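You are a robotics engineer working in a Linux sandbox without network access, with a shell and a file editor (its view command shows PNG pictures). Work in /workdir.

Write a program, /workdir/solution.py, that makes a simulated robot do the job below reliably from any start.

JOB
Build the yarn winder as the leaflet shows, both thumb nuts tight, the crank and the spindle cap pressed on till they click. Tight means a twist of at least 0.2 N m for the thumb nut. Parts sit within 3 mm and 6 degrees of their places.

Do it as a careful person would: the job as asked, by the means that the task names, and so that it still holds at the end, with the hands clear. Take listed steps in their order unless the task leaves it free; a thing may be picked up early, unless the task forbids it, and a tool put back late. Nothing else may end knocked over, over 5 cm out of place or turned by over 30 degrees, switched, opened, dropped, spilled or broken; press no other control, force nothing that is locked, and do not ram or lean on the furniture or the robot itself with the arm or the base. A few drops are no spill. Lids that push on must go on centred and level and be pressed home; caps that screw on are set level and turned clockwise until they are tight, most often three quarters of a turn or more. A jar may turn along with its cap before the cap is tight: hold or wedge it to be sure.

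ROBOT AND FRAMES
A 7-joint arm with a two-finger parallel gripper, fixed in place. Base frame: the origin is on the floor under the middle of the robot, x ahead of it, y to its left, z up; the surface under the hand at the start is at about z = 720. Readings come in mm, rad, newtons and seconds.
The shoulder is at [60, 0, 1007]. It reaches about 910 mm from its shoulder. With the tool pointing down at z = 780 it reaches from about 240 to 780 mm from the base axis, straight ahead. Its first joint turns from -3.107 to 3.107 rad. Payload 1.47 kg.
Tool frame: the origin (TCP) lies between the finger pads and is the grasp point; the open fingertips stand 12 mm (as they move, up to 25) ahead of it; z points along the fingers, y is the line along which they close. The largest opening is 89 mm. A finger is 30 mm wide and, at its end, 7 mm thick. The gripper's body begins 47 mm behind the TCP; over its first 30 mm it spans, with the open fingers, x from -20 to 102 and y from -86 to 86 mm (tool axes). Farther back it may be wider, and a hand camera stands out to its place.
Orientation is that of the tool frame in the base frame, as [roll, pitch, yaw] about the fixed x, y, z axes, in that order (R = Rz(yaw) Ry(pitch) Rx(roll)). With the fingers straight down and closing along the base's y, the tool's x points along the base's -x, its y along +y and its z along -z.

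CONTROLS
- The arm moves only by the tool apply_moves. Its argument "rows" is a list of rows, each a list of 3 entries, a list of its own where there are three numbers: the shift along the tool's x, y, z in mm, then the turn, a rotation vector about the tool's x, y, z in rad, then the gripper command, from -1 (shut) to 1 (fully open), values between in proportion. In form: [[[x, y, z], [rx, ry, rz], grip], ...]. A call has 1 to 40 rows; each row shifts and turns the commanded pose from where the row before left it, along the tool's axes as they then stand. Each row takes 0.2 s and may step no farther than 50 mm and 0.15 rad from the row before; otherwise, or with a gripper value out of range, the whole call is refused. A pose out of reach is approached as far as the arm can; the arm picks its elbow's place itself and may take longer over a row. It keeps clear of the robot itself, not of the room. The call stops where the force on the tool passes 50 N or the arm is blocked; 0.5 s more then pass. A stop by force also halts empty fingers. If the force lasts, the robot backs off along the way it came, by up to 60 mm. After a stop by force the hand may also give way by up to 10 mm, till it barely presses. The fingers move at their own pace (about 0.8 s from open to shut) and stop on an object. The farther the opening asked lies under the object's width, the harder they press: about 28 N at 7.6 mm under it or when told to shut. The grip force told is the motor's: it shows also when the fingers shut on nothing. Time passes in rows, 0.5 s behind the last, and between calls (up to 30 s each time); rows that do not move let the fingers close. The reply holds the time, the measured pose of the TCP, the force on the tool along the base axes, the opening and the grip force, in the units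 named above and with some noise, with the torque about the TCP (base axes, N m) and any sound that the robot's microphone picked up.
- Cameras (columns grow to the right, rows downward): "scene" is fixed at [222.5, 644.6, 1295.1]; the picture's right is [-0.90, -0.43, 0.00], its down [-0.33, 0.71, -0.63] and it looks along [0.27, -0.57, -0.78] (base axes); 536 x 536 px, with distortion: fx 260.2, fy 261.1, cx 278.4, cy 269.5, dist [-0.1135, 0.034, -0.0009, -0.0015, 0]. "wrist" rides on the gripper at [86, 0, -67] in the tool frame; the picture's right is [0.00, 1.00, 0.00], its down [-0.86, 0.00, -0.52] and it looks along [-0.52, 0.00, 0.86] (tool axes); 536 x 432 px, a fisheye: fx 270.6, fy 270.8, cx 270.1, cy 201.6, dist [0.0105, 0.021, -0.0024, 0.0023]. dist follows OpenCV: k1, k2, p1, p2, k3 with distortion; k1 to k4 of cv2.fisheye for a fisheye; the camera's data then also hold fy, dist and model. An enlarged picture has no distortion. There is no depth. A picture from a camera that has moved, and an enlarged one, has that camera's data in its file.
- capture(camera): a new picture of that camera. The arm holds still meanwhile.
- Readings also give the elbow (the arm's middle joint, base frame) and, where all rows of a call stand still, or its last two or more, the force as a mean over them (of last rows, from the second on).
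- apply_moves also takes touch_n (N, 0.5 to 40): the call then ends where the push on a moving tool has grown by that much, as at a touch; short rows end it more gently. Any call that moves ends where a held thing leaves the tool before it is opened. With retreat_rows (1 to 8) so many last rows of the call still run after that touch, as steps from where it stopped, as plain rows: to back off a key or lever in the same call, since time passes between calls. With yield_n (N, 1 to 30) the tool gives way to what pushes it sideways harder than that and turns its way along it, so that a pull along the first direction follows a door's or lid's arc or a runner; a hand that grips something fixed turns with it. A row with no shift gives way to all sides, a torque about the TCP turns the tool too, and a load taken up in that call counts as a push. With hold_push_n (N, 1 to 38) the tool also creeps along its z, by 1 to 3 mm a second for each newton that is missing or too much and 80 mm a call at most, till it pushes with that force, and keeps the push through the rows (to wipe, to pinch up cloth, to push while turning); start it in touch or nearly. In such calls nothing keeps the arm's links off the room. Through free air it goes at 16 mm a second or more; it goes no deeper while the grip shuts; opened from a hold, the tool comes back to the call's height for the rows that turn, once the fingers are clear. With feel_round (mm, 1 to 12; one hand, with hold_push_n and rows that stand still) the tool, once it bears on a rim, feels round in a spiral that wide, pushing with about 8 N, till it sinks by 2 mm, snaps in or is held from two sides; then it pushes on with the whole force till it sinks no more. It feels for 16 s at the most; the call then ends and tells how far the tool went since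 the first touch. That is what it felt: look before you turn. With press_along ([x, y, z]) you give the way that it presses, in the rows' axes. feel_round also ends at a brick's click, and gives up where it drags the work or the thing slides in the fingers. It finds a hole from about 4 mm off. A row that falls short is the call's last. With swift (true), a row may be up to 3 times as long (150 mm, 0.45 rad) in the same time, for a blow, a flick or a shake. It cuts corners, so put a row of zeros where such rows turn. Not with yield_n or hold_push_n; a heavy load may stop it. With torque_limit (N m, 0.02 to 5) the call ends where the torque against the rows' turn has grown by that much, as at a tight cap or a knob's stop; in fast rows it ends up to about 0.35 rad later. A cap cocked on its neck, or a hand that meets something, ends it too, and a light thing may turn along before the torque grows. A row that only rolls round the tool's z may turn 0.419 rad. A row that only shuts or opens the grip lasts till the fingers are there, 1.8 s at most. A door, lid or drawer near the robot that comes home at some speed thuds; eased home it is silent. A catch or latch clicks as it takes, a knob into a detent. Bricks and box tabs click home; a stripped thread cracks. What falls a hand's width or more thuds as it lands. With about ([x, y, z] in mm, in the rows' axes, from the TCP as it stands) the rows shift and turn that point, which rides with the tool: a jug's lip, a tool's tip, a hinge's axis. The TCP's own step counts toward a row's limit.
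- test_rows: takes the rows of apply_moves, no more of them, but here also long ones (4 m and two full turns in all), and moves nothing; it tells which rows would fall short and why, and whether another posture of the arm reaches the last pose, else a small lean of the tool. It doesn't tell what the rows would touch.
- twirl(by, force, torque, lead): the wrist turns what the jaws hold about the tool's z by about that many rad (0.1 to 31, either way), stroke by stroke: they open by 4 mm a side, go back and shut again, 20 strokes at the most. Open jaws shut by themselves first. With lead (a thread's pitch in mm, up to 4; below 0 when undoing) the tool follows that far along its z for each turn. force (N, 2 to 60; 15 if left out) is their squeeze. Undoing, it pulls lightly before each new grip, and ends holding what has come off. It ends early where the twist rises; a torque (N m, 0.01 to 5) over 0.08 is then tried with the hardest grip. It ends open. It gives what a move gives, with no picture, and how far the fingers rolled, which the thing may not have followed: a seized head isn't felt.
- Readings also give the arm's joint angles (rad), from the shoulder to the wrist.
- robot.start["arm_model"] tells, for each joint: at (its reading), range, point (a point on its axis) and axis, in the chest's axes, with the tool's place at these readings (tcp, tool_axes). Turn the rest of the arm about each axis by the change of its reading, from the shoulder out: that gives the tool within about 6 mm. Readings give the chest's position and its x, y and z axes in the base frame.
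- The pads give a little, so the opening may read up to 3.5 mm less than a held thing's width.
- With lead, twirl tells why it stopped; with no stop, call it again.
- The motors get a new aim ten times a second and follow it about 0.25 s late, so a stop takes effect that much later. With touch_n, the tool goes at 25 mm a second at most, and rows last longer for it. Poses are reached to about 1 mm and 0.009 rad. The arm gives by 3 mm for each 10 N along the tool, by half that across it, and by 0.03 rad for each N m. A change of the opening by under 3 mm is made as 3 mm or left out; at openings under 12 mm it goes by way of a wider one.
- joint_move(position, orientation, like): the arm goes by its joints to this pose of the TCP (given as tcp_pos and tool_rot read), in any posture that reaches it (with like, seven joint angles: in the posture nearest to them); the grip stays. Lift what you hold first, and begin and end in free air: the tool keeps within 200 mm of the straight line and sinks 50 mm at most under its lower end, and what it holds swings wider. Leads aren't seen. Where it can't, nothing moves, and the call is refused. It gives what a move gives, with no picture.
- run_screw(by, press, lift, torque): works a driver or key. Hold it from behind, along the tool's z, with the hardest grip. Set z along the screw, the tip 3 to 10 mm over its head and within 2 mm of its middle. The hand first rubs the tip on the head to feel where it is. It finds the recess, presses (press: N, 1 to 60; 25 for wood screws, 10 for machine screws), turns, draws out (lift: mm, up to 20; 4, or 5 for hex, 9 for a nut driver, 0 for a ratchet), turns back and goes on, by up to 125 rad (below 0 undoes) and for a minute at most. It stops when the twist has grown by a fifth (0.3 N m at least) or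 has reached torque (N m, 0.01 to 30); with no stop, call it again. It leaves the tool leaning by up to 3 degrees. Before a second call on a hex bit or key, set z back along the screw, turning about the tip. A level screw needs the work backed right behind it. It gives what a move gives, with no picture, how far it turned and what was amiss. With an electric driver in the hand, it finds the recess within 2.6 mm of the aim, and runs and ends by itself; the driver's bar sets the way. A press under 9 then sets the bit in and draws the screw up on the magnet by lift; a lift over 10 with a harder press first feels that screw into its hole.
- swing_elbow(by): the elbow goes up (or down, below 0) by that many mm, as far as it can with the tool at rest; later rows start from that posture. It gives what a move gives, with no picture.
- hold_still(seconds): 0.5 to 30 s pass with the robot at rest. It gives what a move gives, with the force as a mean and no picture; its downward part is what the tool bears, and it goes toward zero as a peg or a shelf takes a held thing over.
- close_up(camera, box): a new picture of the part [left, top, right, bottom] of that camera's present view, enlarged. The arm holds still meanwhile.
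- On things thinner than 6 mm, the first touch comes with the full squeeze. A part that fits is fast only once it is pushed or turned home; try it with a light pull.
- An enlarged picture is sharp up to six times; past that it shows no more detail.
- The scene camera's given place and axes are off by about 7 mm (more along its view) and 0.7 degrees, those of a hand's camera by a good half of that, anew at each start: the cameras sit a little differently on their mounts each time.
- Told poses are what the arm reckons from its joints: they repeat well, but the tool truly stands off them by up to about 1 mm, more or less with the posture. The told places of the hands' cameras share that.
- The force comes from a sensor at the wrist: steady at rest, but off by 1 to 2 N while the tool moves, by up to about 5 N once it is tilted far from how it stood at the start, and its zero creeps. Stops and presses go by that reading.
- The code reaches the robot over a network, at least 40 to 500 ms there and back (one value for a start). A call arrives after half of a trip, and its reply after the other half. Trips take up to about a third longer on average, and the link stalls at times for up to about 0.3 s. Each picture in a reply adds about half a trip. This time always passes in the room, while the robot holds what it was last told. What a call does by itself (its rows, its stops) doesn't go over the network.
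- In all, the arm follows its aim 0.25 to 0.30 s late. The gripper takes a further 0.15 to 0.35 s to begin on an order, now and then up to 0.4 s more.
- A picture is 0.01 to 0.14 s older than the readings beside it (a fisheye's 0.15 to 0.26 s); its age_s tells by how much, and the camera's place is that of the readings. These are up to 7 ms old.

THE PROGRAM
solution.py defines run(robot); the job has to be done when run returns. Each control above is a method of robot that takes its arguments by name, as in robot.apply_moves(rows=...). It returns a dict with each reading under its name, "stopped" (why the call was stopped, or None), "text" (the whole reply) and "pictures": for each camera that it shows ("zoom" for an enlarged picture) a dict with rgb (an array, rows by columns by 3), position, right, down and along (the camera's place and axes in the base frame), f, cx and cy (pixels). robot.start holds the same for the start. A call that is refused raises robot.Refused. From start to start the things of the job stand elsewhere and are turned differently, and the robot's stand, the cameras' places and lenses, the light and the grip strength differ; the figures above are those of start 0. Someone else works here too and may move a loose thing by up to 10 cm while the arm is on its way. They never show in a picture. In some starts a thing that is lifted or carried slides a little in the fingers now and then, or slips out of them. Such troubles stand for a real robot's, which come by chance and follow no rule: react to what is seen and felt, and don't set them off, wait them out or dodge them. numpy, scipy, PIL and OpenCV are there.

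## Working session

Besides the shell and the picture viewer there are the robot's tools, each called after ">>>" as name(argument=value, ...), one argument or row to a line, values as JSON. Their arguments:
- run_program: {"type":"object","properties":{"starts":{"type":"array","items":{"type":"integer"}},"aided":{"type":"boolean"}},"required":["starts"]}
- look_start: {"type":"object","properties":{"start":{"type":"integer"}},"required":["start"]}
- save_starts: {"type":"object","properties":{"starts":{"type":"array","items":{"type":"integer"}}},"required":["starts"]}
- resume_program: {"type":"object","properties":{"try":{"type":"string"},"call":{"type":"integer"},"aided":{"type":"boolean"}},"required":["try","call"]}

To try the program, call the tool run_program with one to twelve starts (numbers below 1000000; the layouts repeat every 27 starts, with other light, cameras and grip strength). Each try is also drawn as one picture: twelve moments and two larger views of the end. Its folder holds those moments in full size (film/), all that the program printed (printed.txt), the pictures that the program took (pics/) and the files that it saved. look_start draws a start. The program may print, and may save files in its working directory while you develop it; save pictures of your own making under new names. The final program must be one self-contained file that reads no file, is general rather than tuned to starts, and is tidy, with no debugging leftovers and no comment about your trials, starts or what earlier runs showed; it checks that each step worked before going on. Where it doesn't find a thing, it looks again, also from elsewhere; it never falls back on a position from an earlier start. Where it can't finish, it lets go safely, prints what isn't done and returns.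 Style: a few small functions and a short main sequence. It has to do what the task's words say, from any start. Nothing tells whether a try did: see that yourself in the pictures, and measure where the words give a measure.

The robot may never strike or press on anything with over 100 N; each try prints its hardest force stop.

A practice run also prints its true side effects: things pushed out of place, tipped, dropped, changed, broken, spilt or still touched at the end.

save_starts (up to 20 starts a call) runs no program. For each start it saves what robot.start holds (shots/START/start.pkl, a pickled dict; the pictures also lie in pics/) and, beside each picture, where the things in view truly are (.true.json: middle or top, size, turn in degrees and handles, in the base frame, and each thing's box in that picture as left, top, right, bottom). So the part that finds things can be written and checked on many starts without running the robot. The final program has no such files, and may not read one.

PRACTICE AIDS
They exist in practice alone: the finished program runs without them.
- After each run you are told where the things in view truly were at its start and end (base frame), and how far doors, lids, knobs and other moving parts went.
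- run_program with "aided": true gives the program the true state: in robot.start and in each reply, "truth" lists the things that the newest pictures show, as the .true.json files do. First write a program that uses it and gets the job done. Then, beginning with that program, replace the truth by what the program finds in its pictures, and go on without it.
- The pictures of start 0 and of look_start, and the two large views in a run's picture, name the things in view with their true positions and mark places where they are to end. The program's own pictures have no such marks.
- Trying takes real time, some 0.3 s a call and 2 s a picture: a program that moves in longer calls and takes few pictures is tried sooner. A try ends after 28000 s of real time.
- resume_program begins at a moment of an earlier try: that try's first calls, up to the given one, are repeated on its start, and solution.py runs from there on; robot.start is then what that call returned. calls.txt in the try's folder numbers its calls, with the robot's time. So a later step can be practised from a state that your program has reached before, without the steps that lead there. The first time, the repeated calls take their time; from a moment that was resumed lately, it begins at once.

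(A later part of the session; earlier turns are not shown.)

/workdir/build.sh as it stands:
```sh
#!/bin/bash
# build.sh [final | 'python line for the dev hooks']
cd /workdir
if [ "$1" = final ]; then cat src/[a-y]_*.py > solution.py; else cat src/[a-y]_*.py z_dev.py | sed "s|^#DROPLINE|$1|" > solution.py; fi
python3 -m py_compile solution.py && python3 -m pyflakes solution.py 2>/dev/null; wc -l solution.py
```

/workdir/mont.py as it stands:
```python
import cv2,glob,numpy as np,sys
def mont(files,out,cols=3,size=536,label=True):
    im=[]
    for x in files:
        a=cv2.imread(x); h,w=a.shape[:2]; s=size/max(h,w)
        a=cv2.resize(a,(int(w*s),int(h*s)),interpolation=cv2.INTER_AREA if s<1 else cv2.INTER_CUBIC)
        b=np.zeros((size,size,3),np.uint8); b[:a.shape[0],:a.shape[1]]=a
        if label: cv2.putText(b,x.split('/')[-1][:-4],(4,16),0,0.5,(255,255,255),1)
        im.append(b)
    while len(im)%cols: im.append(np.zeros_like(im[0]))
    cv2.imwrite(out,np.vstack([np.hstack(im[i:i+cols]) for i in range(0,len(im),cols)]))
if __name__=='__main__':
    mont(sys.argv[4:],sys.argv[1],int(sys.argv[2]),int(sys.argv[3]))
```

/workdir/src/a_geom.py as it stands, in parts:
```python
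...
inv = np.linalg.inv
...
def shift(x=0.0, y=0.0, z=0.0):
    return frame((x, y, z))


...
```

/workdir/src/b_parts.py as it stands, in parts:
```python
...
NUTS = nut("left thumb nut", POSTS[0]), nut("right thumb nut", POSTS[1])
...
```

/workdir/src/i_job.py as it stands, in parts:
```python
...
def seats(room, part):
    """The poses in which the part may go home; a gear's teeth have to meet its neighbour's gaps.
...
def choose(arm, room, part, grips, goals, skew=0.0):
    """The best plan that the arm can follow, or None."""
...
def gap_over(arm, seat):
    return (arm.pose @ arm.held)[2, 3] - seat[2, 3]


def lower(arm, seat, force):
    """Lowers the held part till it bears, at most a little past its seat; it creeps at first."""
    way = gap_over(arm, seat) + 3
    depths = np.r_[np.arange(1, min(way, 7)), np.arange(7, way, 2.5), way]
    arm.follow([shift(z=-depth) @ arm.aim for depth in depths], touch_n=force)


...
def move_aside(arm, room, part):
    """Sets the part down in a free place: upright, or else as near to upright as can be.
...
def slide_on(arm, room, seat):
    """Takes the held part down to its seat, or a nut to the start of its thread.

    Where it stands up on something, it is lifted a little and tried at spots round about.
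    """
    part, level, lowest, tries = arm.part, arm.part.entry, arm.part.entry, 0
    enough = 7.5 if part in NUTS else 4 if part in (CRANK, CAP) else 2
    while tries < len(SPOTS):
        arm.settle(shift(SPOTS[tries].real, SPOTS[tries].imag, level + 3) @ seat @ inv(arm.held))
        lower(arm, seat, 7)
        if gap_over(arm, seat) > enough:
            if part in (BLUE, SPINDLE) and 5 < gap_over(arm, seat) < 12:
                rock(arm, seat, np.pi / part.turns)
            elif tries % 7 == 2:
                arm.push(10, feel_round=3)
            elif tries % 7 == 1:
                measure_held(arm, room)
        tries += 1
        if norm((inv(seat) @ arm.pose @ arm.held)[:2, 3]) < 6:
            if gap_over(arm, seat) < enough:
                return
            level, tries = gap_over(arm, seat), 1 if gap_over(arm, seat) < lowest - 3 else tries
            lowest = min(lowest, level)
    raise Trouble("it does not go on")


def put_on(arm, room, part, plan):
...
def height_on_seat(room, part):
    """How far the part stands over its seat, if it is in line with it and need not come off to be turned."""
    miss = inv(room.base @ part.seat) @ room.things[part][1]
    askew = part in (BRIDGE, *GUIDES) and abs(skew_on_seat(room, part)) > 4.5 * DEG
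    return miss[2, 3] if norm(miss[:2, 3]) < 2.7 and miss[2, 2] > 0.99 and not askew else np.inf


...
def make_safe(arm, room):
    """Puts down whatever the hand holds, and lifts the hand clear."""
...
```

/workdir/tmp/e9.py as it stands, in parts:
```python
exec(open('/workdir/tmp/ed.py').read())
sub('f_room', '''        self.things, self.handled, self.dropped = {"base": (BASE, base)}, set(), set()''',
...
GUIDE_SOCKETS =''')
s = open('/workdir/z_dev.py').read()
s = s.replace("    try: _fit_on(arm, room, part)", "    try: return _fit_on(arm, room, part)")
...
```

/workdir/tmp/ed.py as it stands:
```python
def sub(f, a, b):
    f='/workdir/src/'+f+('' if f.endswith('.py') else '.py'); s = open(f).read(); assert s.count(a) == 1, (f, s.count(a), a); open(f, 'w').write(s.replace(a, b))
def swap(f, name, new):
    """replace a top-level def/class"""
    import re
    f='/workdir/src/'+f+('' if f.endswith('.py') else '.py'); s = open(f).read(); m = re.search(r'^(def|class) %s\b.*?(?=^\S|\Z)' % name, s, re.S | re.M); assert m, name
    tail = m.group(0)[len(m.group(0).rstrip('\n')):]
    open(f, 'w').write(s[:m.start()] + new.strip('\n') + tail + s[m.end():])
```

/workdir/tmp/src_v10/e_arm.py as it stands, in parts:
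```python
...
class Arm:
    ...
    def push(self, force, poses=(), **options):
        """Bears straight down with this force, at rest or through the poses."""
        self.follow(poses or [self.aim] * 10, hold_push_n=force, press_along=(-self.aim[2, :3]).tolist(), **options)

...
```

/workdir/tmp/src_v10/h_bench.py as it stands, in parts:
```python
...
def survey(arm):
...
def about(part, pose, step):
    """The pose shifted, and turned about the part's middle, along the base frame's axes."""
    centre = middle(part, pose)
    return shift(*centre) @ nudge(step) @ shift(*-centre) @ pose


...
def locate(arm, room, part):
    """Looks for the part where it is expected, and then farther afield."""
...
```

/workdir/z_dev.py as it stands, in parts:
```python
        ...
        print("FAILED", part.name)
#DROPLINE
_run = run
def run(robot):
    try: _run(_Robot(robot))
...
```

```bash
cd /workdir && n=$(grep -n "fit38 " runs/037_start1012/log.txt | cut -d: -f1); sed -n "$n,+42p" runs/037_start1012/log.txt | sed 's/_follow2<//; s/(.q.,.*//' | cut -c1-230; echo; n=$(grep -n "AT winder crank 0.* skew -6.9\|AT winder crank -0.* skew -6.9" runs/037_start1008/log.txt | cut -d: -f1 | head -1); sed -n "$((n-36)),${n}p" runs/037_start1008/log.txt | sed 's/_follow2<//; s/(.q.,.*//' | cut -c1-200
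```

```text
  fit38 still_there left thumb nut [ 0.13  1.12  9.79  0.   -0.   -0.  ] sup 0.71 [618.83 448.68 720.01]
  #188 take apply 1  t307 (616.9 441.0 747.6 h-104.9 l-0.3) F [1.0, 0.1, 2.2] T [0.02, -0.01, 0.01] w 25.9   
  #189 approach apply 2  t308 (616.1 440.6 812.8 h-104.9 l-0.2) F [0.5, 0.2, -0.6] T [-0.05, 0.09, 0.0] w 25.9   
  #190 approach apply 20  t313 (511.3 369.4 823.6 h45.2 l-0.3) F [0.1, 0.0, -0.1] T [-0.01, 0.03, 0.0] w 25.9   
  fit39 measure_held left thumb nut [-0.11  0.21  0.1  -0.17 -1.01 -0.17 -0.63] sup 0.80 [506.58 363.29 795.69]
HELD left thumb nut [ -0.01   0.98   0.76  -0.64 -15.94  -0.77]
  #193 approach apply 2  t317 (511.6 370.6 824.2 h45.1 l0.7) F [0.0, -0.1, 0.1] T [0.01, 0.01, 0.0] w 25.9   
  #194 hover apply 1  t318 (511.5 370.5 824.0 h45.1 l0.7) F [-0.1, 0.0, 0.0] T [-0.02, 0.01, 0.01] w 25.9   
  #195 reach_down apply 2 {'touch_n': 6} t319 (511.6 370.5 817.3 h45.1 l0.7) F [0.0, 0.0, 0.1] T [-0.01, 0.01, 0.02] w 25.9   
  fit40 put_on base [ 0.14  0.1  -0.03] sup 0.56 [584.41 286.45 721.03]
  #198 settle apply 2  t321 (511.7 370.8 808.3 h45.1 l0.7) F [0.3, -0.1, 0.2] T [-0.01, 0.06, 0.01] w 25.9   
  #199 lower apply 11 {'touch_n': 7} t324 (512.1 370.9 801.7 h45.2 l0.6) F [0.5, 0.2, 0.3] T [-0.02, 0.08, 0.01] w 25.9 stopped in row 10: the force on the tool changed by as much as was asked; the commanded pose now lies on the r
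GAP left thumb nut [-0.48 -0.75  6.3 ]
  #200 let_go apply 1  t326 (512.2 371.0 801.9 h45.2 l0.7) F [0.4, 0.1, 0.6] T [-0.02, 0.06, 0.0] w 40.8   
  #201 approach apply 1  t326 (511.1 370.0 833.4 h45.2 l0.6) F [0.2, -0.1, 0.0] T [0.02, 0.05, 0.02] w 40.8   
  #202 approach apply 2  t328 (512.3 370.8 834.0 h45.2 l0.6) F [0.1, 0.1, 0.4] T [-0.01, 0.04, 0.01] w 40.8   
  #203 approach apply 5  t329 (517.6 371.8 952.6 h39.1 l13.9) F [0.1, 0.5, 0.4] T [-0.1, 0.03, 0.01] w 40.8   
  #206 approach apply 14  t334 (541.3 322.4 943.5 h-50.9 l-0.1) F [0.1, 0.3, 0.4] T [-0.04, 0.01, 0.0] w 40.8   
  fit41 best_fit left thumb nut [-0.24  0.51 -1.49 -0.   -0.   -0.  ] sup 0.13 [506.97 366.71 769.29]
  fit42 best_fit left thumb nut [-0.21  0.15 -0.41 -1.73  2.5  -0.  ] sup 0.12 [507.1  366.2  770.35]
  #209 open_wide apply 1  t338 (540.9 322.6 943.4 h-50.7 l-0.1) F [-0.1, 0.2, 0.4] T [-0.03, -0.01, 0.0] w 40.8   
  #210 open_wide apply 1  t340 (541.0 322.4 943.4 h-50.7 l-0.1) F [0.2, 0.1, 0.5] T [-0.02, 0.03, 0.01] w 88.8   
  #213 approach apply 3  t344 (514.7 353.5 945.4 h-50.8 l13.7) F [0.2, 0.5, -0.4] T [-0.1, 0.03, -0.01] w 88.8   
  #216 approach apply 14  t349 (549.0 397.9 936.3 h39.0 l0.0) F [0.1, 0.3, 0.3] T [-0.04, 0.02, 0.01] w 88.8   
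  fit43 best_fit left thumb nut [ 0.    0.    6.64 -0.   -0.   -0.  ] sup 0.59 [518.03 399.64 756.01]
  fit44 best_fit left thumb nut [ 0.01  0.   -0.    0.   -0.    0.  ] sup 0.64 [518.37 399.83 756.9 ]
IDENT left thumb nut [506.53 364.17 767.05] [518.37 399.83 756.9 ] tilt 178 0.74
AT left thumb nut inf skew 0.0 [-126.86   33.58   35.85] tilt 178
PLAN left thumb nut None
PLAN left thumb nut None
PLAN left thumb nut None
PLAN left thumb nut None
PLAN left thumb nut None
PLAN left thumb nut None
PLAN left thumb nut None
PLAN left thumb nut None
PLAN left thumb nut None
PLAN left thumb nut None
PLAN left thumb nut None
PLAN left thumb nut None
PLAN left thumb nut None
PLAN left thumb nut None
PLAN left thumb nut None

  #703 approach apply 4  t1325 (284.5 467.3 779.3 h102.5 l-0.2) F [-0.1, 0.5, 0.1] T [-0.07, -0.01, 0.0] w 38.9   
  #704 hover apply 1  t1326 (284.6 466.9 778.9 h102.5 l-0.2) F [-0.2, 0.4, 0.3] T [-0.05, -0.02, -0.01] w 38.9   
  #705 reach_down apply 8 {'touch_n': 6} t1328 (285.1 467.1 746.3 h102.5 l-0.2) F [0.0, 0.4, 0.3] T [-0.05, 0.0, 0.0] w 38.9   
  fit67 still_there winder crank [  0.05  -0.   -11.74  -0.     0.    -0.03] sup 0.48 [284.83 467.1  719.98]
  #708 take apply 1  t1332 (285.0 467.0 746.0 h102.5 l-0.2) F [-0.2, 0.4, 0.3] T [-0.05, -0.03, 0.0] w 24.1   
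  #709 approach apply 1  t1332 (284.6 467.5 765.9 h102.5 l-0.2) F [-0.2, 0.4, 0.1] T [-0.05, -0.02, -0.01] w 24.1   
  #710 approach apply 10  t1335 (513.4 358.1 845.3 h45.2 l-0.4) F [-0.3, 0.8, -0.1] T [-0.1, -0.03, -0.01] w 24.1   
  fit68 measure_held winder crank [-0.32  0.01 -0.03 -0.27  6.44  1.8   0.16] sup 0.35 [513.56 358.3  817.87]
HELD winder crank [ 0.1  -0.59  1.72 -2.43 31.97 35.08]
  #713 approach apply 1  t1338 (513.8 357.4 847.5 h45.2 l-0.3) F [-0.1, 0.4, -0.1] T [-0.05, -0.02, -0.01] w 24.1   
  #714 approach apply 2  t1339 (514.7 356.2 847.6 h47.0 l-1.6) F [-0.4, 0.4, 0.0] T [-0.05, -0.05, 0.0] w 24.1   
  #715 hover apply 1  t1340 (514.5 356.2 847.5 h47.0 l-1.6) F [-0.4, 0.3, -0.1] T [-0.04, -0.05, 0.0] w 24.1   
  #716 reach_down apply 2 {'touch_n': 6} t1341 (514.5 356.1 839.3 h47.0 l-1.7) F [-0.1, 0.4, 0.0] T [-0.05, -0.02, 0.0] w 24.1   
  fit69 put_on red gear [ 0.3   0.35 -0.03] sup 0.56 [513.9  357.07 745.08]
  #719 settle apply 2  t1344 (515.0 356.7 830.1 h47.0 l-1.7) F [-0.3, 0.3, 0.2] T [-0.03, -0.04, 0.0] w 24.1   
  #720 lower apply 12 {'touch_n': 7} t1346 (515.3 357.0 825.8 h47.0 l-1.7) F [-0.1, 0.4, 0.2] T [-0.05, -0.02, 0.0] w 24.1 stopped in row 9: the force on the tool changed by as much as was asked; the 
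GAP winder crank [0.45 0.75 9.95]
  #721 settle apply 2  t1347 (514.0 357.2 829.7 h46.9 l-2.0) F [-0.4, 0.4, -0.1] T [-0.05, -0.06, 0.0] w 24.1   
  #722 lower apply 11 {'touch_n': 7} t1350 (514.3 356.9 826.0 h46.9 l-2.1) F [-0.3, 0.3, 0.7] T [-0.03, -0.02, 0.0] w 24.1 stopped in row 9: the force on the tool changed by as much as was asked; the 
GAP winder crank [-0.04 -0.21 10.15]
  fit70 measure_held winder crank [ 0.23 -0.01  0.03  0.37 -6.42  0.2  -0.14] sup 0.37 [513.16 356.59 799.31]
HELD winder crank [ -0.02  -0.07  -0.98   0.36 -12.24   6.14]
  #725 settle apply 2  t1352 (514.6 356.5 828.9 h47.5 l-1.7) F [-0.3, 0.5, 0.0] T [-0.06, -0.04, 0.0] w 24.1   
  #726 settle apply 1  t1353 (515.8 356.4 828.9 h47.5 l-1.0) F [-0.4, 0.2, -0.1] T [-0.02, -0.05, -0.01] w 24.1   
  #727 lower apply 12 {'touch_n': 7} t1356 (516.0 356.5 826.0 h47.5 l-1.0) F [-0.1, 0.5, 0.5] T [-0.04, -0.04, 0.0] w 24.1 stopped in row 9: the force on the tool changed by as much as was asked; the 
GAP winder crank [ 1.22  1.09 11.12]
  #728 slide_on apply 10 {'hold_push_n': 10, 'press_along': [0.01699918117849873, 0.0015924227836828413, 0.9998542353908086], 'feel_round': 3} t1363 (511.5 358.2 815.0 h47.2 l-1.1) F [0.0, -0.1, 1.1] 
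  #729 put_on apply 10 {'hold_push_n': 19, 'press_along': [0.019998666693333084, -0.012589802399041953, 0.9997207361088607]} t1366 (514.0 359.7 807.8 h47.3 l-0.6) F [-2.9, -3.0, 15.7] T [-0.08, 0.09, 
  #730 let_go apply 1  t1368 (513.7 359.7 807.7 h47.3 l-0.6) F [-0.2, 0.4, 0.3] T [-0.05, -0.03, 0.0] w 38.4   
  #731 approach apply 1  t1369 (512.9 358.9 835.8 h47.3 l-0.9) F [0.1, 0.8, 0.6] T [-0.1, -0.01, 0.0] w 38.4   
  #732 approach apply 2  t1370 (513.5 359.0 843.8 h47.3 l-1.0) F [-0.1, 0.4, 0.0] T [-0.06, -0.01, -0.01] w 38.4   
  #733 approach apply 1  t1371 (513.6 359.2 847.2 h47.3 l-1.0) F [-0.3, 0.4, 0.1] T [-0.06, -0.03, -0.01] w 38.4   
  #734 approach apply 6  t1372 (508.7 348.9 979.4 h37.6 l13.9) F [0.3, 0.3, 0.1] T [-0.03, 0.04, -0.02] w 38.4   
  #737 approach apply 14  t1378 (464.6 384.3 971.1 h128.1 l0.0) F [-0.1, 0.4, 0.2] T [-0.04, 0.01, -0.01] w 38.4   
  fit71 best_fit winder crank [ 0.01  0.01  0.03  0.   -0.   -0.27] sup 0.67 [513.37 356.67 787.86]
  fit72 best_fit winder crank [ 0.    0.    0.   -0.06  0.04 -0.05] sup 0.66 [513.38 356.71 787.93]
AT winder crank -0.3 skew -6.9 [-50.13  -0.21  67.71] tilt 0
```

```bash
cd /workdir && grep -h "^GAP.*nut" runs/03[0457]*/log.txt | awk '{gsub(/[\[\]]/,""); printf "%.1f\n", $NF}' | sort -n | uniq -c | awk '{printf "%s×%s ", $2, $1}'; echo; grep -h -A12 "^GAP.*nut" runs/03[047]*/log.txt | grep -E "^AT" | awk '{printf "%s ", $5}'; python3 mont.py tmp/a.png 4 400 runs/037_start1012/fit0{38,39,40,41}.jpg
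```

```text
-1.6×1 -0.8×2 -0.7×1 -0.5×1 -0.1×1 0.2×1 0.3×2 0.4×1 0.7×1 0.9×1 1.8×1 3.8×1 4.7×1 4.9×1 5.0×2 5.1×2 5.3×4 5.4×1 5.5×2 5.7×3 5.8×4 6.0×6 6.1×3 6.2×3 6.3×6 6.4×3 6.6×4 6.7×1 6.8×3 6.9×3 7.0×1 7.1×3 7.3×3 7.5×1 7.6×2 8.0×2 9.5×1 9.8×1 9.9×1 10.1×1 10.4×1 
5.7 5.4 6.0 6.1 5.7 6.3 5.5 5.5 5.3 6.2 5.8 5.7 6.4 5.6 5.5 5.7 5.3 5.6 5.8 5.1 6.2 5.4 6.0 6.2 5.5 5.7 4.8 5.2 6.1 5.8 5.7 5.9 5.8 5.8 5.5 5.4 5.8 5.7 inf inf 5.3 5.8 5.1 6.2 5.7 5.3 5.9 4.9 6.1 5.8 
```

View /workdir/tmp/a.png

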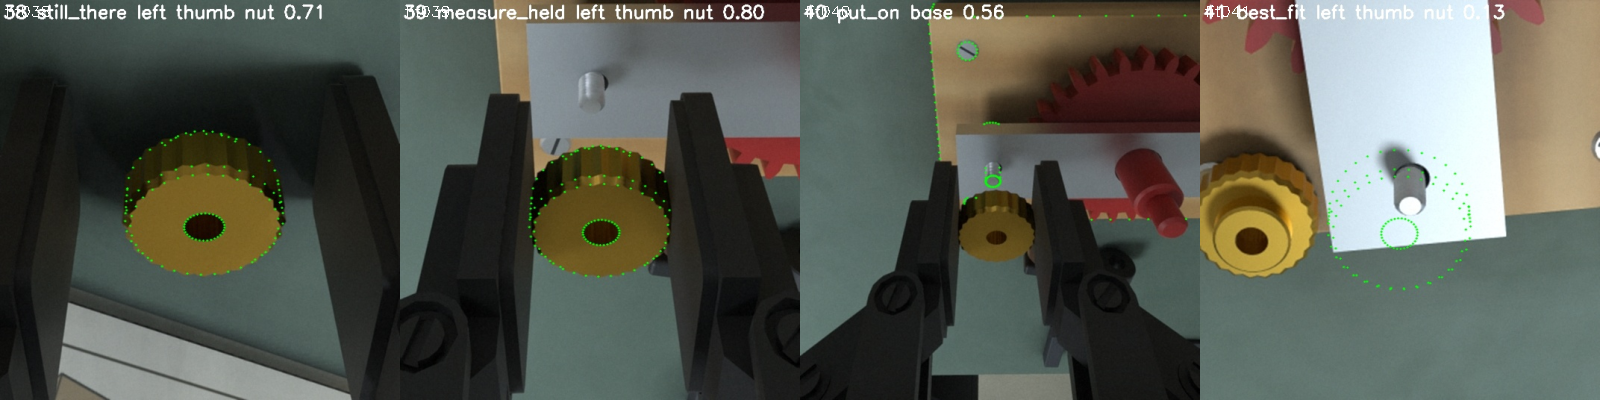

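```bash
cd /workdir && cat > tmp/t72.py <<'EOF'
import glob,re
import numpy as np
rows=[]
for f in sorted(glob.glob('/workdir/runs/0[23]*/log.txt')):
    L=open(f).read().split('\n')
    for i,l in enumerate(L):
        if l.startswith('GAP') and 'nut' in l and 'let_go' in L[i+1]:
            g=[float(x) for x in re.findall(r'-?\d+\.\d*',l)]
            if g[2]<3: continue
            at=next((x for x in L[i:i+60] if x.startswith('AT')),'')
            z=re.search(r'\((\S+) (\S+) (\S+) h(\S+) l(\S+)\)',L[i-1])
            held=[x for x in L[i-14:i] if x.startswith('HELD')]
            h=[float(x) for x in re.findall(r'-?\d+\.\d*',held[-1])][:3] if held else None
            a=at.split()[4] if at else '?'
            rows.append((f.split('/')[-2],l.split()[1],g,h,a))
print(len(rows))
for r in rows:
    if r[4] in('inf','?') or float(r[4])>7 or np.hypot(*r[2][:2])>0.85: print(r)
d=np.array([(r[2][2]-float(r[4]), r[3][2]) for r in rows if r[4] not in('inf','?') and r[3]]); print(d.mean(0),d.std(0),np.corrcoef(d.T)[0,1], d[:,0].min(), d[:,0].max())
EOF
python3 tmp/t72.py; grep -E "^(GAP|AT|HELD).*nut" runs/037_start1012/log.txt | cut -c1-120; sed -n '/#199 /p' runs/037_start1012/log.txt | cut -c150-700
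```

```text
141
('020_start0', 'left', [-0.07, 0.29, 7.02], [-0.28, -0.27, -0.24], '8.4')
('020_start0', 'right', [0.02, -0.22, 6.67], [1.16, 0.18, 0.04], '7.4')
('020_start3', 'left', [-0.01, 0.02, 6.91], [0.21, -0.33, -0.26], '8.7')
('020_start3', 'left', [0.47, -0.13, 6.41], [-2.06, -0.68, 2.06], '8.1')
('020_start3', 'right', [0.54, -0.46, 6.23], [2.04, -0.28, 0.33], '7.7')
('024_start14', 'left', [0.72, -0.39, 6.81], [-2.55, -0.66, 1.88], 'inf')
('025_start21', 'right', [0.68, 0.72, 6.12], [-0.13, 0.1, -0.6], '5.0')
('026_start24', 'right', [0.75, 0.51, 7.36], [-0.29, -0.2, -0.93], '5.6')
('029_start11', 'right', [0.79, 0.57, 6.89], [-0.39, 0.79, -0.56], '5.7')
('029_start5', 'right', [0.91, 0.32, 7.34], [0.29, -0.67, 0.72], 'inf')
('029_start6', 'right', [-0.24, 1.06, 4.88], [0.28, 0.26, 1.07], '5.5')
('030_start105', 'right', [-0.94, -0.41, 6.27], [-0.26, -0.91, 0.92], '5.5')
('034_start101', 'right', [1.12, -0.18, 7.11], [-0.1, -0.1, -0.13], '5.6')
('034_start108', 'right', [0.54, 1.08, 6.59], [-0.17, 0.15, 0.08], '5.1')
('035_start205', 'right', [0.26, -0.17, 6.08], [0.48, 0.59, 1.84], 'inf')
('035_start207', 'right', [-0.9, -0.19, 4.7], [0.16, -0.63, 0.67], '5.9')
('035_start209', 'right', [-0.93, -0.17, 5.01], [0.25, 0.0, 1.5], '6.3')
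('037_start1012', 'left', [-0.48, -0.75, 6.3], [-0.01, 0.98, 0.76], 'inf')
('037_start1012', 'right', [-1.06, 0.03, 4.94], [0.04, 0.57, -0.27], '5.8')
('037_start1013', 'right', [0.14, -0.93, 5.31], [0.08, -0.11, 0.65], '6.2')
[0.33649635 0.05569343] [0.79239505 0.55529409] -0.44066233119222087 -1.7899999999999991 2.1900000000000004
AT left thumb nut inf skew 0.0 [-88.81 137.8   -1.05] tilt 0
HELD left thumb nut [ -0.01   0.98   0.76  -0.64 -15.94  -0.77]
GAP left thumb nut [-0.48 -0.75  6.3 ]
AT left thumb nut inf skew 0.0 [-126.86   33.58   35.85] tilt 178
AT left thumb nut inf skew 0.0 [-126.95   33.65   35.94] tilt 178
AT left thumb nut inf skew 0.0 [-126.53   33.28   35.41] tilt 178
HELD left thumb nut [-0.13  0.94 -1.29  0.11 -0.24 -0.67]
GAP left thumb nut [-0.39  0.47 -1.61]
AT left thumb nut inf skew 0.0 [-273.42  -84.28   12.94] tilt 180
HELD left thumb nut [ 0.33  0.85  0.19 -0.75 29.4  -0.71]
GAP left thumb nut [ 1.77  2.68 -0.8 ]
AT left thumb nut inf skew 1.5 [-212.5   -69.01   11.91] tilt 90
HELD left thumb nut [-0.11  0.45 -0.22 -0.13 12.24  0.82]
GAP left thumb nut [-0.85 -0.1   0.93]
AT left thumb nut inf skew 0.0 [-214.62  -66.49   -1.04] tilt 0
HELD left thumb nut [ 0.11  1.1   0.62  0.18 -4.47 -0.04]
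GAP left thumb nut [0.48 0.45 3.84]
AT left thumb nut 5.3 skew 0.0 [-110.41    0.01   51.32] tilt 0
AT left thumb nut -0.4 skew 0.0 [-109.99   -0.01   45.56] tilt 0
AT right thumb nut inf skew 0.0 [-15.63  97.46  -1.05] tilt 0
HELD right thumb nut [ 0.04  0.57 -0.27  0.14 -6.18 -0.73]
GAP right thumb nut [-1.06  0.03  4.94]
AT right thumb nut 5.8 skew -0.0 [109.86   0.32  51.76] tilt 0
AT right thumb nut -0.5 skew 0.0 [110.17  -0.11  45.54] tilt 0
he force on the tool changed by as much as was asked; the commanded pose now lies on the row's line, as far along as the tool got {'stopped in row 10': "the force on the tool changed by as much as was asked; the commanded pose now lies on the row's line, as far along as the tool got"} 
```

```bash
cd /workdir && grep -h -B2 -A1 "feel_round" runs/0[23]*/log.txt | grep -A3 -B0 "^GAP.*nut" | grep -E "GAP|feel_round" | sed "s/'press_along': \[[^]]*\], //; s/_follow2<//" | cut -c1-520 | head -12; grep -h "feel_round" runs/03*/log.txt | sed 's/.* w [0-9.]* //' | sed 's/[0-9.]\+/N/g' | cut -c1-300 | sort | uniq -c | sort -rn | head
```

```text
GAP left thumb nut [1.51 0.19 7.58]
  #207 slide_on apply 10 {'hold_push_n': 10, 'feel_round': 3} t393 (400.0 471.3 796.6 h59.8 l-0.4) F [0.0, 0.9, 1.0] T [0.05, 0.03, 0.01] w 24.8 stopped in row 10: it sank and bears again, or is held from two sides; the commanded pose is now the measured one {'the tool went since the first touch': [-0.1, -0.2, -1.9], 'stopped in row 10': 'it sank and bears again, or is held from two sides; the commanded pose is now the measured one'} 
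GAP right thumb nut [-0.38 -1.15 10.81]
  #353 slide_on apply 10 {'hold_push_n': 10, 'feel_round': 3} t746 (591.8 273.7 798.3 h104.7 l-0.9) F [2.3, 1.7, 6.2] T [-0.05, 0.03, 0.0] w 25.2  {'the tool went since the first touch': [-1.7, 1.6, -3.9]} 
GAP right thumb nut [0.61 0.09 8.59]
  #366 slide_on apply 10 {'hold_push_n': 10, 'feel_round': 3} t671 (591.5 273.3 796.3 h104.8 l0.3) F [-0.6, 0.1, 0.4] T [0.08, 0.01, -0.01] w 25.2 stopped in row 10: it sank and bears again, or is held from two sides; the commanded pose is now the measured one {'the tool went since the first touch': [-0.2, -0.5, -1.7], 'stopped in row 10': 'it sank and bears again, or is held from two sides; the commanded pose is now the measured one'} 
GAP left thumb nut [ 0.2 -0.3  8.2]
  #218 slide_on apply 10 {'hold_push_n': 10, 'feel_round': 3} t336 (434.8 504.9 797.0 h59.7 l1.7) F [0.1, 0.2, 0.3] T [0.02, 0.01, 0.01] w 25.2 stopped in row 10: it sank and bears again, or is held from two sides; the commanded pose is now the measured one {'the tool went since the first touch': [-2.4, -1.3, -3.9], 'stopped in row 10': 'it sank and bears again, or is held from two sides; the commanded pose is now the measured one'} 
     10 stopped in row N: it sank and bears again, or is held from two sides; the commanded pose is now the measured one {'the tool went since the first touch': [-N, -N, -N], 'stopped in row N': 'it sank and bears again, or is held from two sides; the commanded pose is now the measured one'} 
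      5 stopped in row N: it sank and bears again, or is held from two sides; the commanded pose is now the measured one {'the tool went since the first touch': [-N, N, -N], 'stopped in row N': 'it sank and bears again, or is held from two sides; the commanded pose is now the measured one'} 
      4  {'the tool went since the first touch': [-N, N, -N]} 
      2  {'the tool went since the first touch': [-N, -N, -N]} 
      1 stopped in row N: it sank and bears again, or is held from two sides; the commanded pose is now the measured one {'the tool went since the first touch': [N, N, -N], 'stopped in row N': 'it sank and bears again, or is held from two sides; the commanded pose is now the measured one'} 
      1  {'the tool went since the first touch': [N, -N, -N]} 
      1  {'the tool went since the first touch': [-N, N, N]} 
```

```bash
cd /workdir && python3 - <<'EOF'
exec(open('/workdir/tmp/ed.py').read())
sub('i_job','''    Where it stands up on something, it is lifted a little and tried at spots round about.
''','''    Where it stands up on something, it is lifted a little and tried at spots round about.
    A nut always feels for its post, as it sits hardly lower on the thread than on the post's top.
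''')
sub('i_job','''        lower(arm, seat, 7)
        if gap_over(arm, seat) > enough:
''','''        lower(arm, seat, 7)
        if part in NUTS:
            arm.push(8, feel_round=2)
        if gap_over(arm, seat) > enough:
''')
s=open('/workdir/z_dev.py').read()
s=s.replace('''#DROPLINE
_run = run
''','''NUTTEST = 0
#DROPLINE
if NUTTEST:
    _slide_on = slide_on; _r2 = np.random.default_rng(1)
    def slide_on(arm, room, seat):
        o = _r2.choice([0, 1.0, 1.5]) * np.exp(1j * _r2.uniform(0, 6.3)); L("OFFSET %.1f" % abs(o))
        _slide_on(arm, room, shift(o.real, o.imag) @ seat); L("ENDGAP", (inv(seat) @ arm.pose @ arm.held)[:3, 3])
    def run(robot):
        arm = Arm(robot); room = survey(arm)
        for k in range(NUTTEST):
            for part in NUTS:
                try:
                    locate(arm, room, part); height_on_seat(room, part)
                    plan = choose(arm, room, part, part.grips, seats(room, part))
                    if not plan: move_aside(arm, room, part); continue
                    put_on(arm, room, part, plan); locate(arm, room, part); L("RESULT", part.name, "%.1f" % height_on_seat(room, part))
                    move_aside(arm, room, part)
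                except Trouble as t: L("TROUBLE", t); make_safe(arm, room)
_run = run
''')
open('/workdir/z_dev.py','w').write(s)
EOF
./build.sh 'NUTTEST = 5'
```

```text
2047 solution.py
```

>>> run_program(
  starts=[1012,1008,5,205],
)

```text
start 1012: the program ran to its end; ended at 1165 s after 672 calls; force stops 2, the hardest at 50 N; side effects: none; picture: runs/038_start1012/film.png
truly, at the start (base frame, mm): red gear middle [365.0, 326.0, 747.0], turned 44.0 degrees; blue gear middle [494.0, 429.0, 735.0], turned 87.0 degrees; spindle gear middle [854.0, 140.0, 796.0], turned -129.0 degrees; gear bridge middle [446.0, 110.0, 734.0], turned -49.0 degrees; cone platter middle [632.0, 53.0, 729.0], turned -51.0 degrees; winding cone middle [801.0, 224.0, 761.0], turned -176.0 degrees; tall yarn guide middle [670.0, -46.0, 794.0], turned 45.0 degrees; short yarn guide middle [627.0, -89.0, 772.0], turned 45.0 degrees; thumb nut middle [618.0, 447.0, 727.0], turned 45.0 degrees; thumb nut middle [641.0, 367.0, 727.0], turned 110.0 degrees; winder crank middle [479.0, 255.0, 730.0], turned 110.0 degrees; spindle cap middle [805.0, 63.0, 729.0], turned 4.0 degrees; bridge rest middle [446.0, 110.0, 725.0], turned -49.0 degrees; guide block middle [649.0, -67.0, 732.0], turned -45.0 degrees
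truly, at the end (base frame, mm): red gear middle [365.0, 326.0, 747.0], turned 44.0 degrees; blue gear middle [494.0, 429.0, 735.0], turned 87.0 degrees; spindle gear middle [854.0, 140.0, 796.0], turned -129.0 degrees; gear bridge middle [446.0, 110.0, 734.0], turned -49.0 degrees; cone platter middle [632.0, 53.0, 729.0], turned -51.0 degrees; winding cone middle [801.0, 224.0, 761.0], turned -176.0 degrees; tall yarn guide middle [670.0, -46.0, 794.0], turned 45.0 degrees; short yarn guide middle [627.0, -89.0, 772.0], turned 45.0 degrees; thumb nut middle [330.0, 443.0, 727.0], turned -135.0 degrees; thumb nut middle [540.0, 148.0, 727.0], turned 120.0 degrees; winder crank middle [479.0, 255.0, 730.0], turned 110.0 degrees; spindle cap middle [805.0, 63.0, 729.0], turned 4.0 degrees; green braiding bobbin middle [238.0, 476.0, 738.0], turned -45.0 degrees; red braiding bobbin middle [283.0, 538.0, 738.0], turned -45.0 degrees; yellow braiding bobbin middle [344.0, 582.0, 738.0], turned -45.0 degrees; blue braiding bobbin middle [177.0, 431.0, 738.0], turned -45.0 degrees

start 1008: the program ran to its end; ended at 662 s after 384 calls; force stops 7, the hardest at 50 N; side effects: none; picture: runs/038_start1008/film.png
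truly, at the start (base frame, mm): red gear middle [267.0, 380.0, 747.0], turned 141.0 degrees; blue gear middle [345.0, 463.0, 735.0], turned 54.0 degrees; spindle gear middle [844.0, 202.0, 796.0], turned -35.0 degrees; gear bridge middle [383.0, 165.0, 734.0], turned -43.0 degrees; cone platter middle [755.0, 128.0, 729.0], turned -90.0 degrees; winding cone middle [701.0, -59.0, 761.0], turned -4.0 degrees; tall yarn guide middle [557.0, 89.0, 794.0], turned 76.0 degrees; short yarn guide middle [543.0, 30.0, 772.0], turned 76.0 degrees; thumb nut middle [315.0, 310.0, 727.0], turned 104.0 degrees; thumb nut middle [508.0, 222.0, 727.0], turned 127.0 degrees; winder crank middle [497.0, 519.0, 730.0], turned -10.0 degrees; spindle cap middle [617.0, -21.0, 729.0], turned 151.0 degrees; green braiding bobbin middle [203.0, 511.0, 738.0], turned -45.0 degrees; red braiding bobbin middle [247.0, 573.0, 738.0], turned -45.0 degrees; blue braiding bobbin middle [141.0, 467.0, 738.0], turned -45.0 degrees; yellow braiding bobbin middle [309.0, 617.0, 738.0], turned -45.0 degrees
truly, at the end (base frame, mm): red gear middle [267.0, 380.0, 747.0], turned 141.0 degrees; blue gear middle [345.0, 463.0, 735.0], turned 54.0 degrees; spindle gear middle [844.0, 202.0, 796.0], turned -35.0 degrees; gear bridge middle [383.0, 165.0, 734.0], turned -43.0 degrees; cone platter middle [755.0, 128.0, 729.0], turned -90.0 degrees; winding cone middle [701.0, -59.0, 761.0], turned -4.0 degrees; tall yarn guide middle [557.0, 89.0, 794.0], turned 76.0 degrees; short yarn guide middle [543.0, 30.0, 772.0], turned 76.0 degrees; thumb nut middle [470.0, 400.0, 779.0], turned 30.0 degrees; thumb nut middle [626.0, 244.0, 779.0], turned 134.0 degrees; winder crank middle [497.0, 519.0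, 730.0], turned -10.0 degrees; spindle cap middle [617.0, -21.0, 729.0], turned 151.0 degrees; guide block middle [550.0, 59.0, 732.0], turned -14.0 degrees; bridge rest middle [383.0, 165.0, 725.0], turned -43.0 degrees; leaflet middle [730.0, 536.0, 853.0], turned -45.0 degrees

start 5: the program ran to its end; ended at 888 s after 518 calls; force stops 6, the hardest at 50 N; side effects: none; picture: runs/038_start5/film.png
truly, at the start (base frame, mm): red gear middle [168.0, 610.0, 747.0], turned 99.0 degrees; blue gear middle [208.0, 481.0, 735.0], turned -68.0 degrees; spindle gear middle [622.0, 337.0, 796.0], turned -26.0 degrees; gear bridge middle [212.0, 340.0, 734.0], turned -33.0 degrees; cone platter middle [366.0, 211.0, 729.0], turned 166.0 degrees; winding cone middle [550.0, 258.0, 761.0], turned -143.0 degrees; tall yarn guide middle [554.0, 136.0, 794.0], turned 21.0 degrees; short yarn guide middle [499.0, 114.0, 772.0], turned 21.0 degrees; thumb nut middle [177.0, 258.0, 727.0], turned 47.0 degrees; thumb nut middle [408.0, 573.0, 727.0], turned -66.0 degrees; winder crank middle [485.0, 429.0, 730.0], turned -23.0 degrees; spindle cap middle [273.0, 179.0, 729.0], turned -1.0 degrees; guide block middle [527.0, 125.0, 732.0], turned -69.0 degrees; bridge rest middle [212.0, 340.0, 725.0], turned -33.0 degrees
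truly, at the end (base frame, mm): red gear middle [168.0, 610.0, 747.0], turned 99.0 degrees; blue gear middle [208.0, 481.0, 735.0], turned -68.0 degrees; spindle gear middle [622.0, 337.0, 796.0], turned -26.0 degrees; gear bridge middle [212.0, 340.0, 734.0], turned -33.0 degrees; cone platter middle [366.0, 211.0, 729.0], turned 166.0 degrees; winding cone middle [550.0, 258.0, 761.0], turned -143.0 degrees; tall yarn guide middle [554.0, 136.0, 794.0], turned 21.0 degrees; short yarn guide middle [499.0, 114.0, 772.0], turned 21.0 degrees; thumb nut middle [100.0, 506.0, 727.0], turned 75.0 degrees; thumb nut middle [293.0, 506.0, 779.0], turned -104.0 degrees; winder crank middle [485.0, 429.0, 730.0], turned -23.0 degrees; spindle cap middle [273.0, 179.0, 729.0], turned -1.0 degrees; green braiding bobbin middle [26.0, 617.0, 738.0], turned -45.0 degrees; blue braiding bobbin middle [-36.0, 573.0, 738.0], turned -45.0 degrees; red braiding bobbin middle [70.0, 679.0, 738.0], turned -45.0 degrees; bridge rest middle [212.0, 340.0, 725.0], turned -33.0 degrees

start 205: the program ran to its end; ended at 940 s after 469 calls; force stops 2, the hardest at 50 N; side effects: none; picture: runs/038_start205/film.png
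truly, at the start (base frame, mm): red gear middle [217.0, 394.0, 747.0], turned 73.0 degrees; blue gear middle [313.0, 490.0, 735.0], turned -49.0 degrees; spindle gear middle [709.0, 106.0, 796.0], turned 170.0 degrees; gear bridge middle [467.0, 221.0, 734.0], turned -53.0 degrees; cone platter middle [753.0, 223.0, 729.0], turned -110.0 degrees; winding cone middle [659.0, 178.0, 761.0], turned -55.0 degrees; tall yarn guide middle [655.0, 13.0, 794.0], turned 11.0 degrees; short yarn guide middle [596.0, 2.0, 772.0], turned 11.0 degrees; thumb nut middle [554.0, 440.0, 727.0], turned -61.0 degrees; thumb nut middle [460.0, 581.0, 727.0], turned -26.0 degrees; winder crank middle [339.0, 350.0, 730.0], turned 111.0 degrees; spindle cap middle [340.0, 210.0, 729.0], turned -46.0 degrees; guide block middle [625.0, 8.0, 732.0], turned -79.0 degrees; bridge rest middle [467.0, 221.0, 725.0], turned -53.0 degrees
truly, at the end (base frame, mm): red gear middle [217.0, 394.0, 747.0], turned 73.0 degrees; blue gear middle [313.0, 490.0, 735.0], turned -49.0 degrees; spindle gear middle [709.0, 106.0, 796.0], turned 170.0 degrees; gear bridge middle [467.0, 221.0, 734.0], turned -53.0 degrees; cone platter middle [753.0, 223.0, 729.0], turned -110.0 degrees; winding cone middle [659.0, 178.0, 761.0], turned -55.0 degrees; tall yarn guide middle [655.0, 13.0, 794.0], turned 11.0 degrees; short yarn guide middle [596.0, 2.0, 772.0], turned 11.0 degrees; thumb nut middle [435.0, 435.0, 779.0], turned 89.0 degrees; thumb nut middle [590.0, 280.0, 779.0], turned -77.0 degrees; winder crank middle [339.0, 350.0, 730.0], turned 111.0 degrees; spindle cap middle [340.0, 210.0, 729.0], turned -46.0 degrees; bridge rest middle [467.0, 221.0, 725.0], turned -53.0 degrees; leaflet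 middle [704.0, 550.0, 853.0], turned -42.0 degrees; guide block middle [625.0, 8.0, 732.0], turned -79.0 degrees
```

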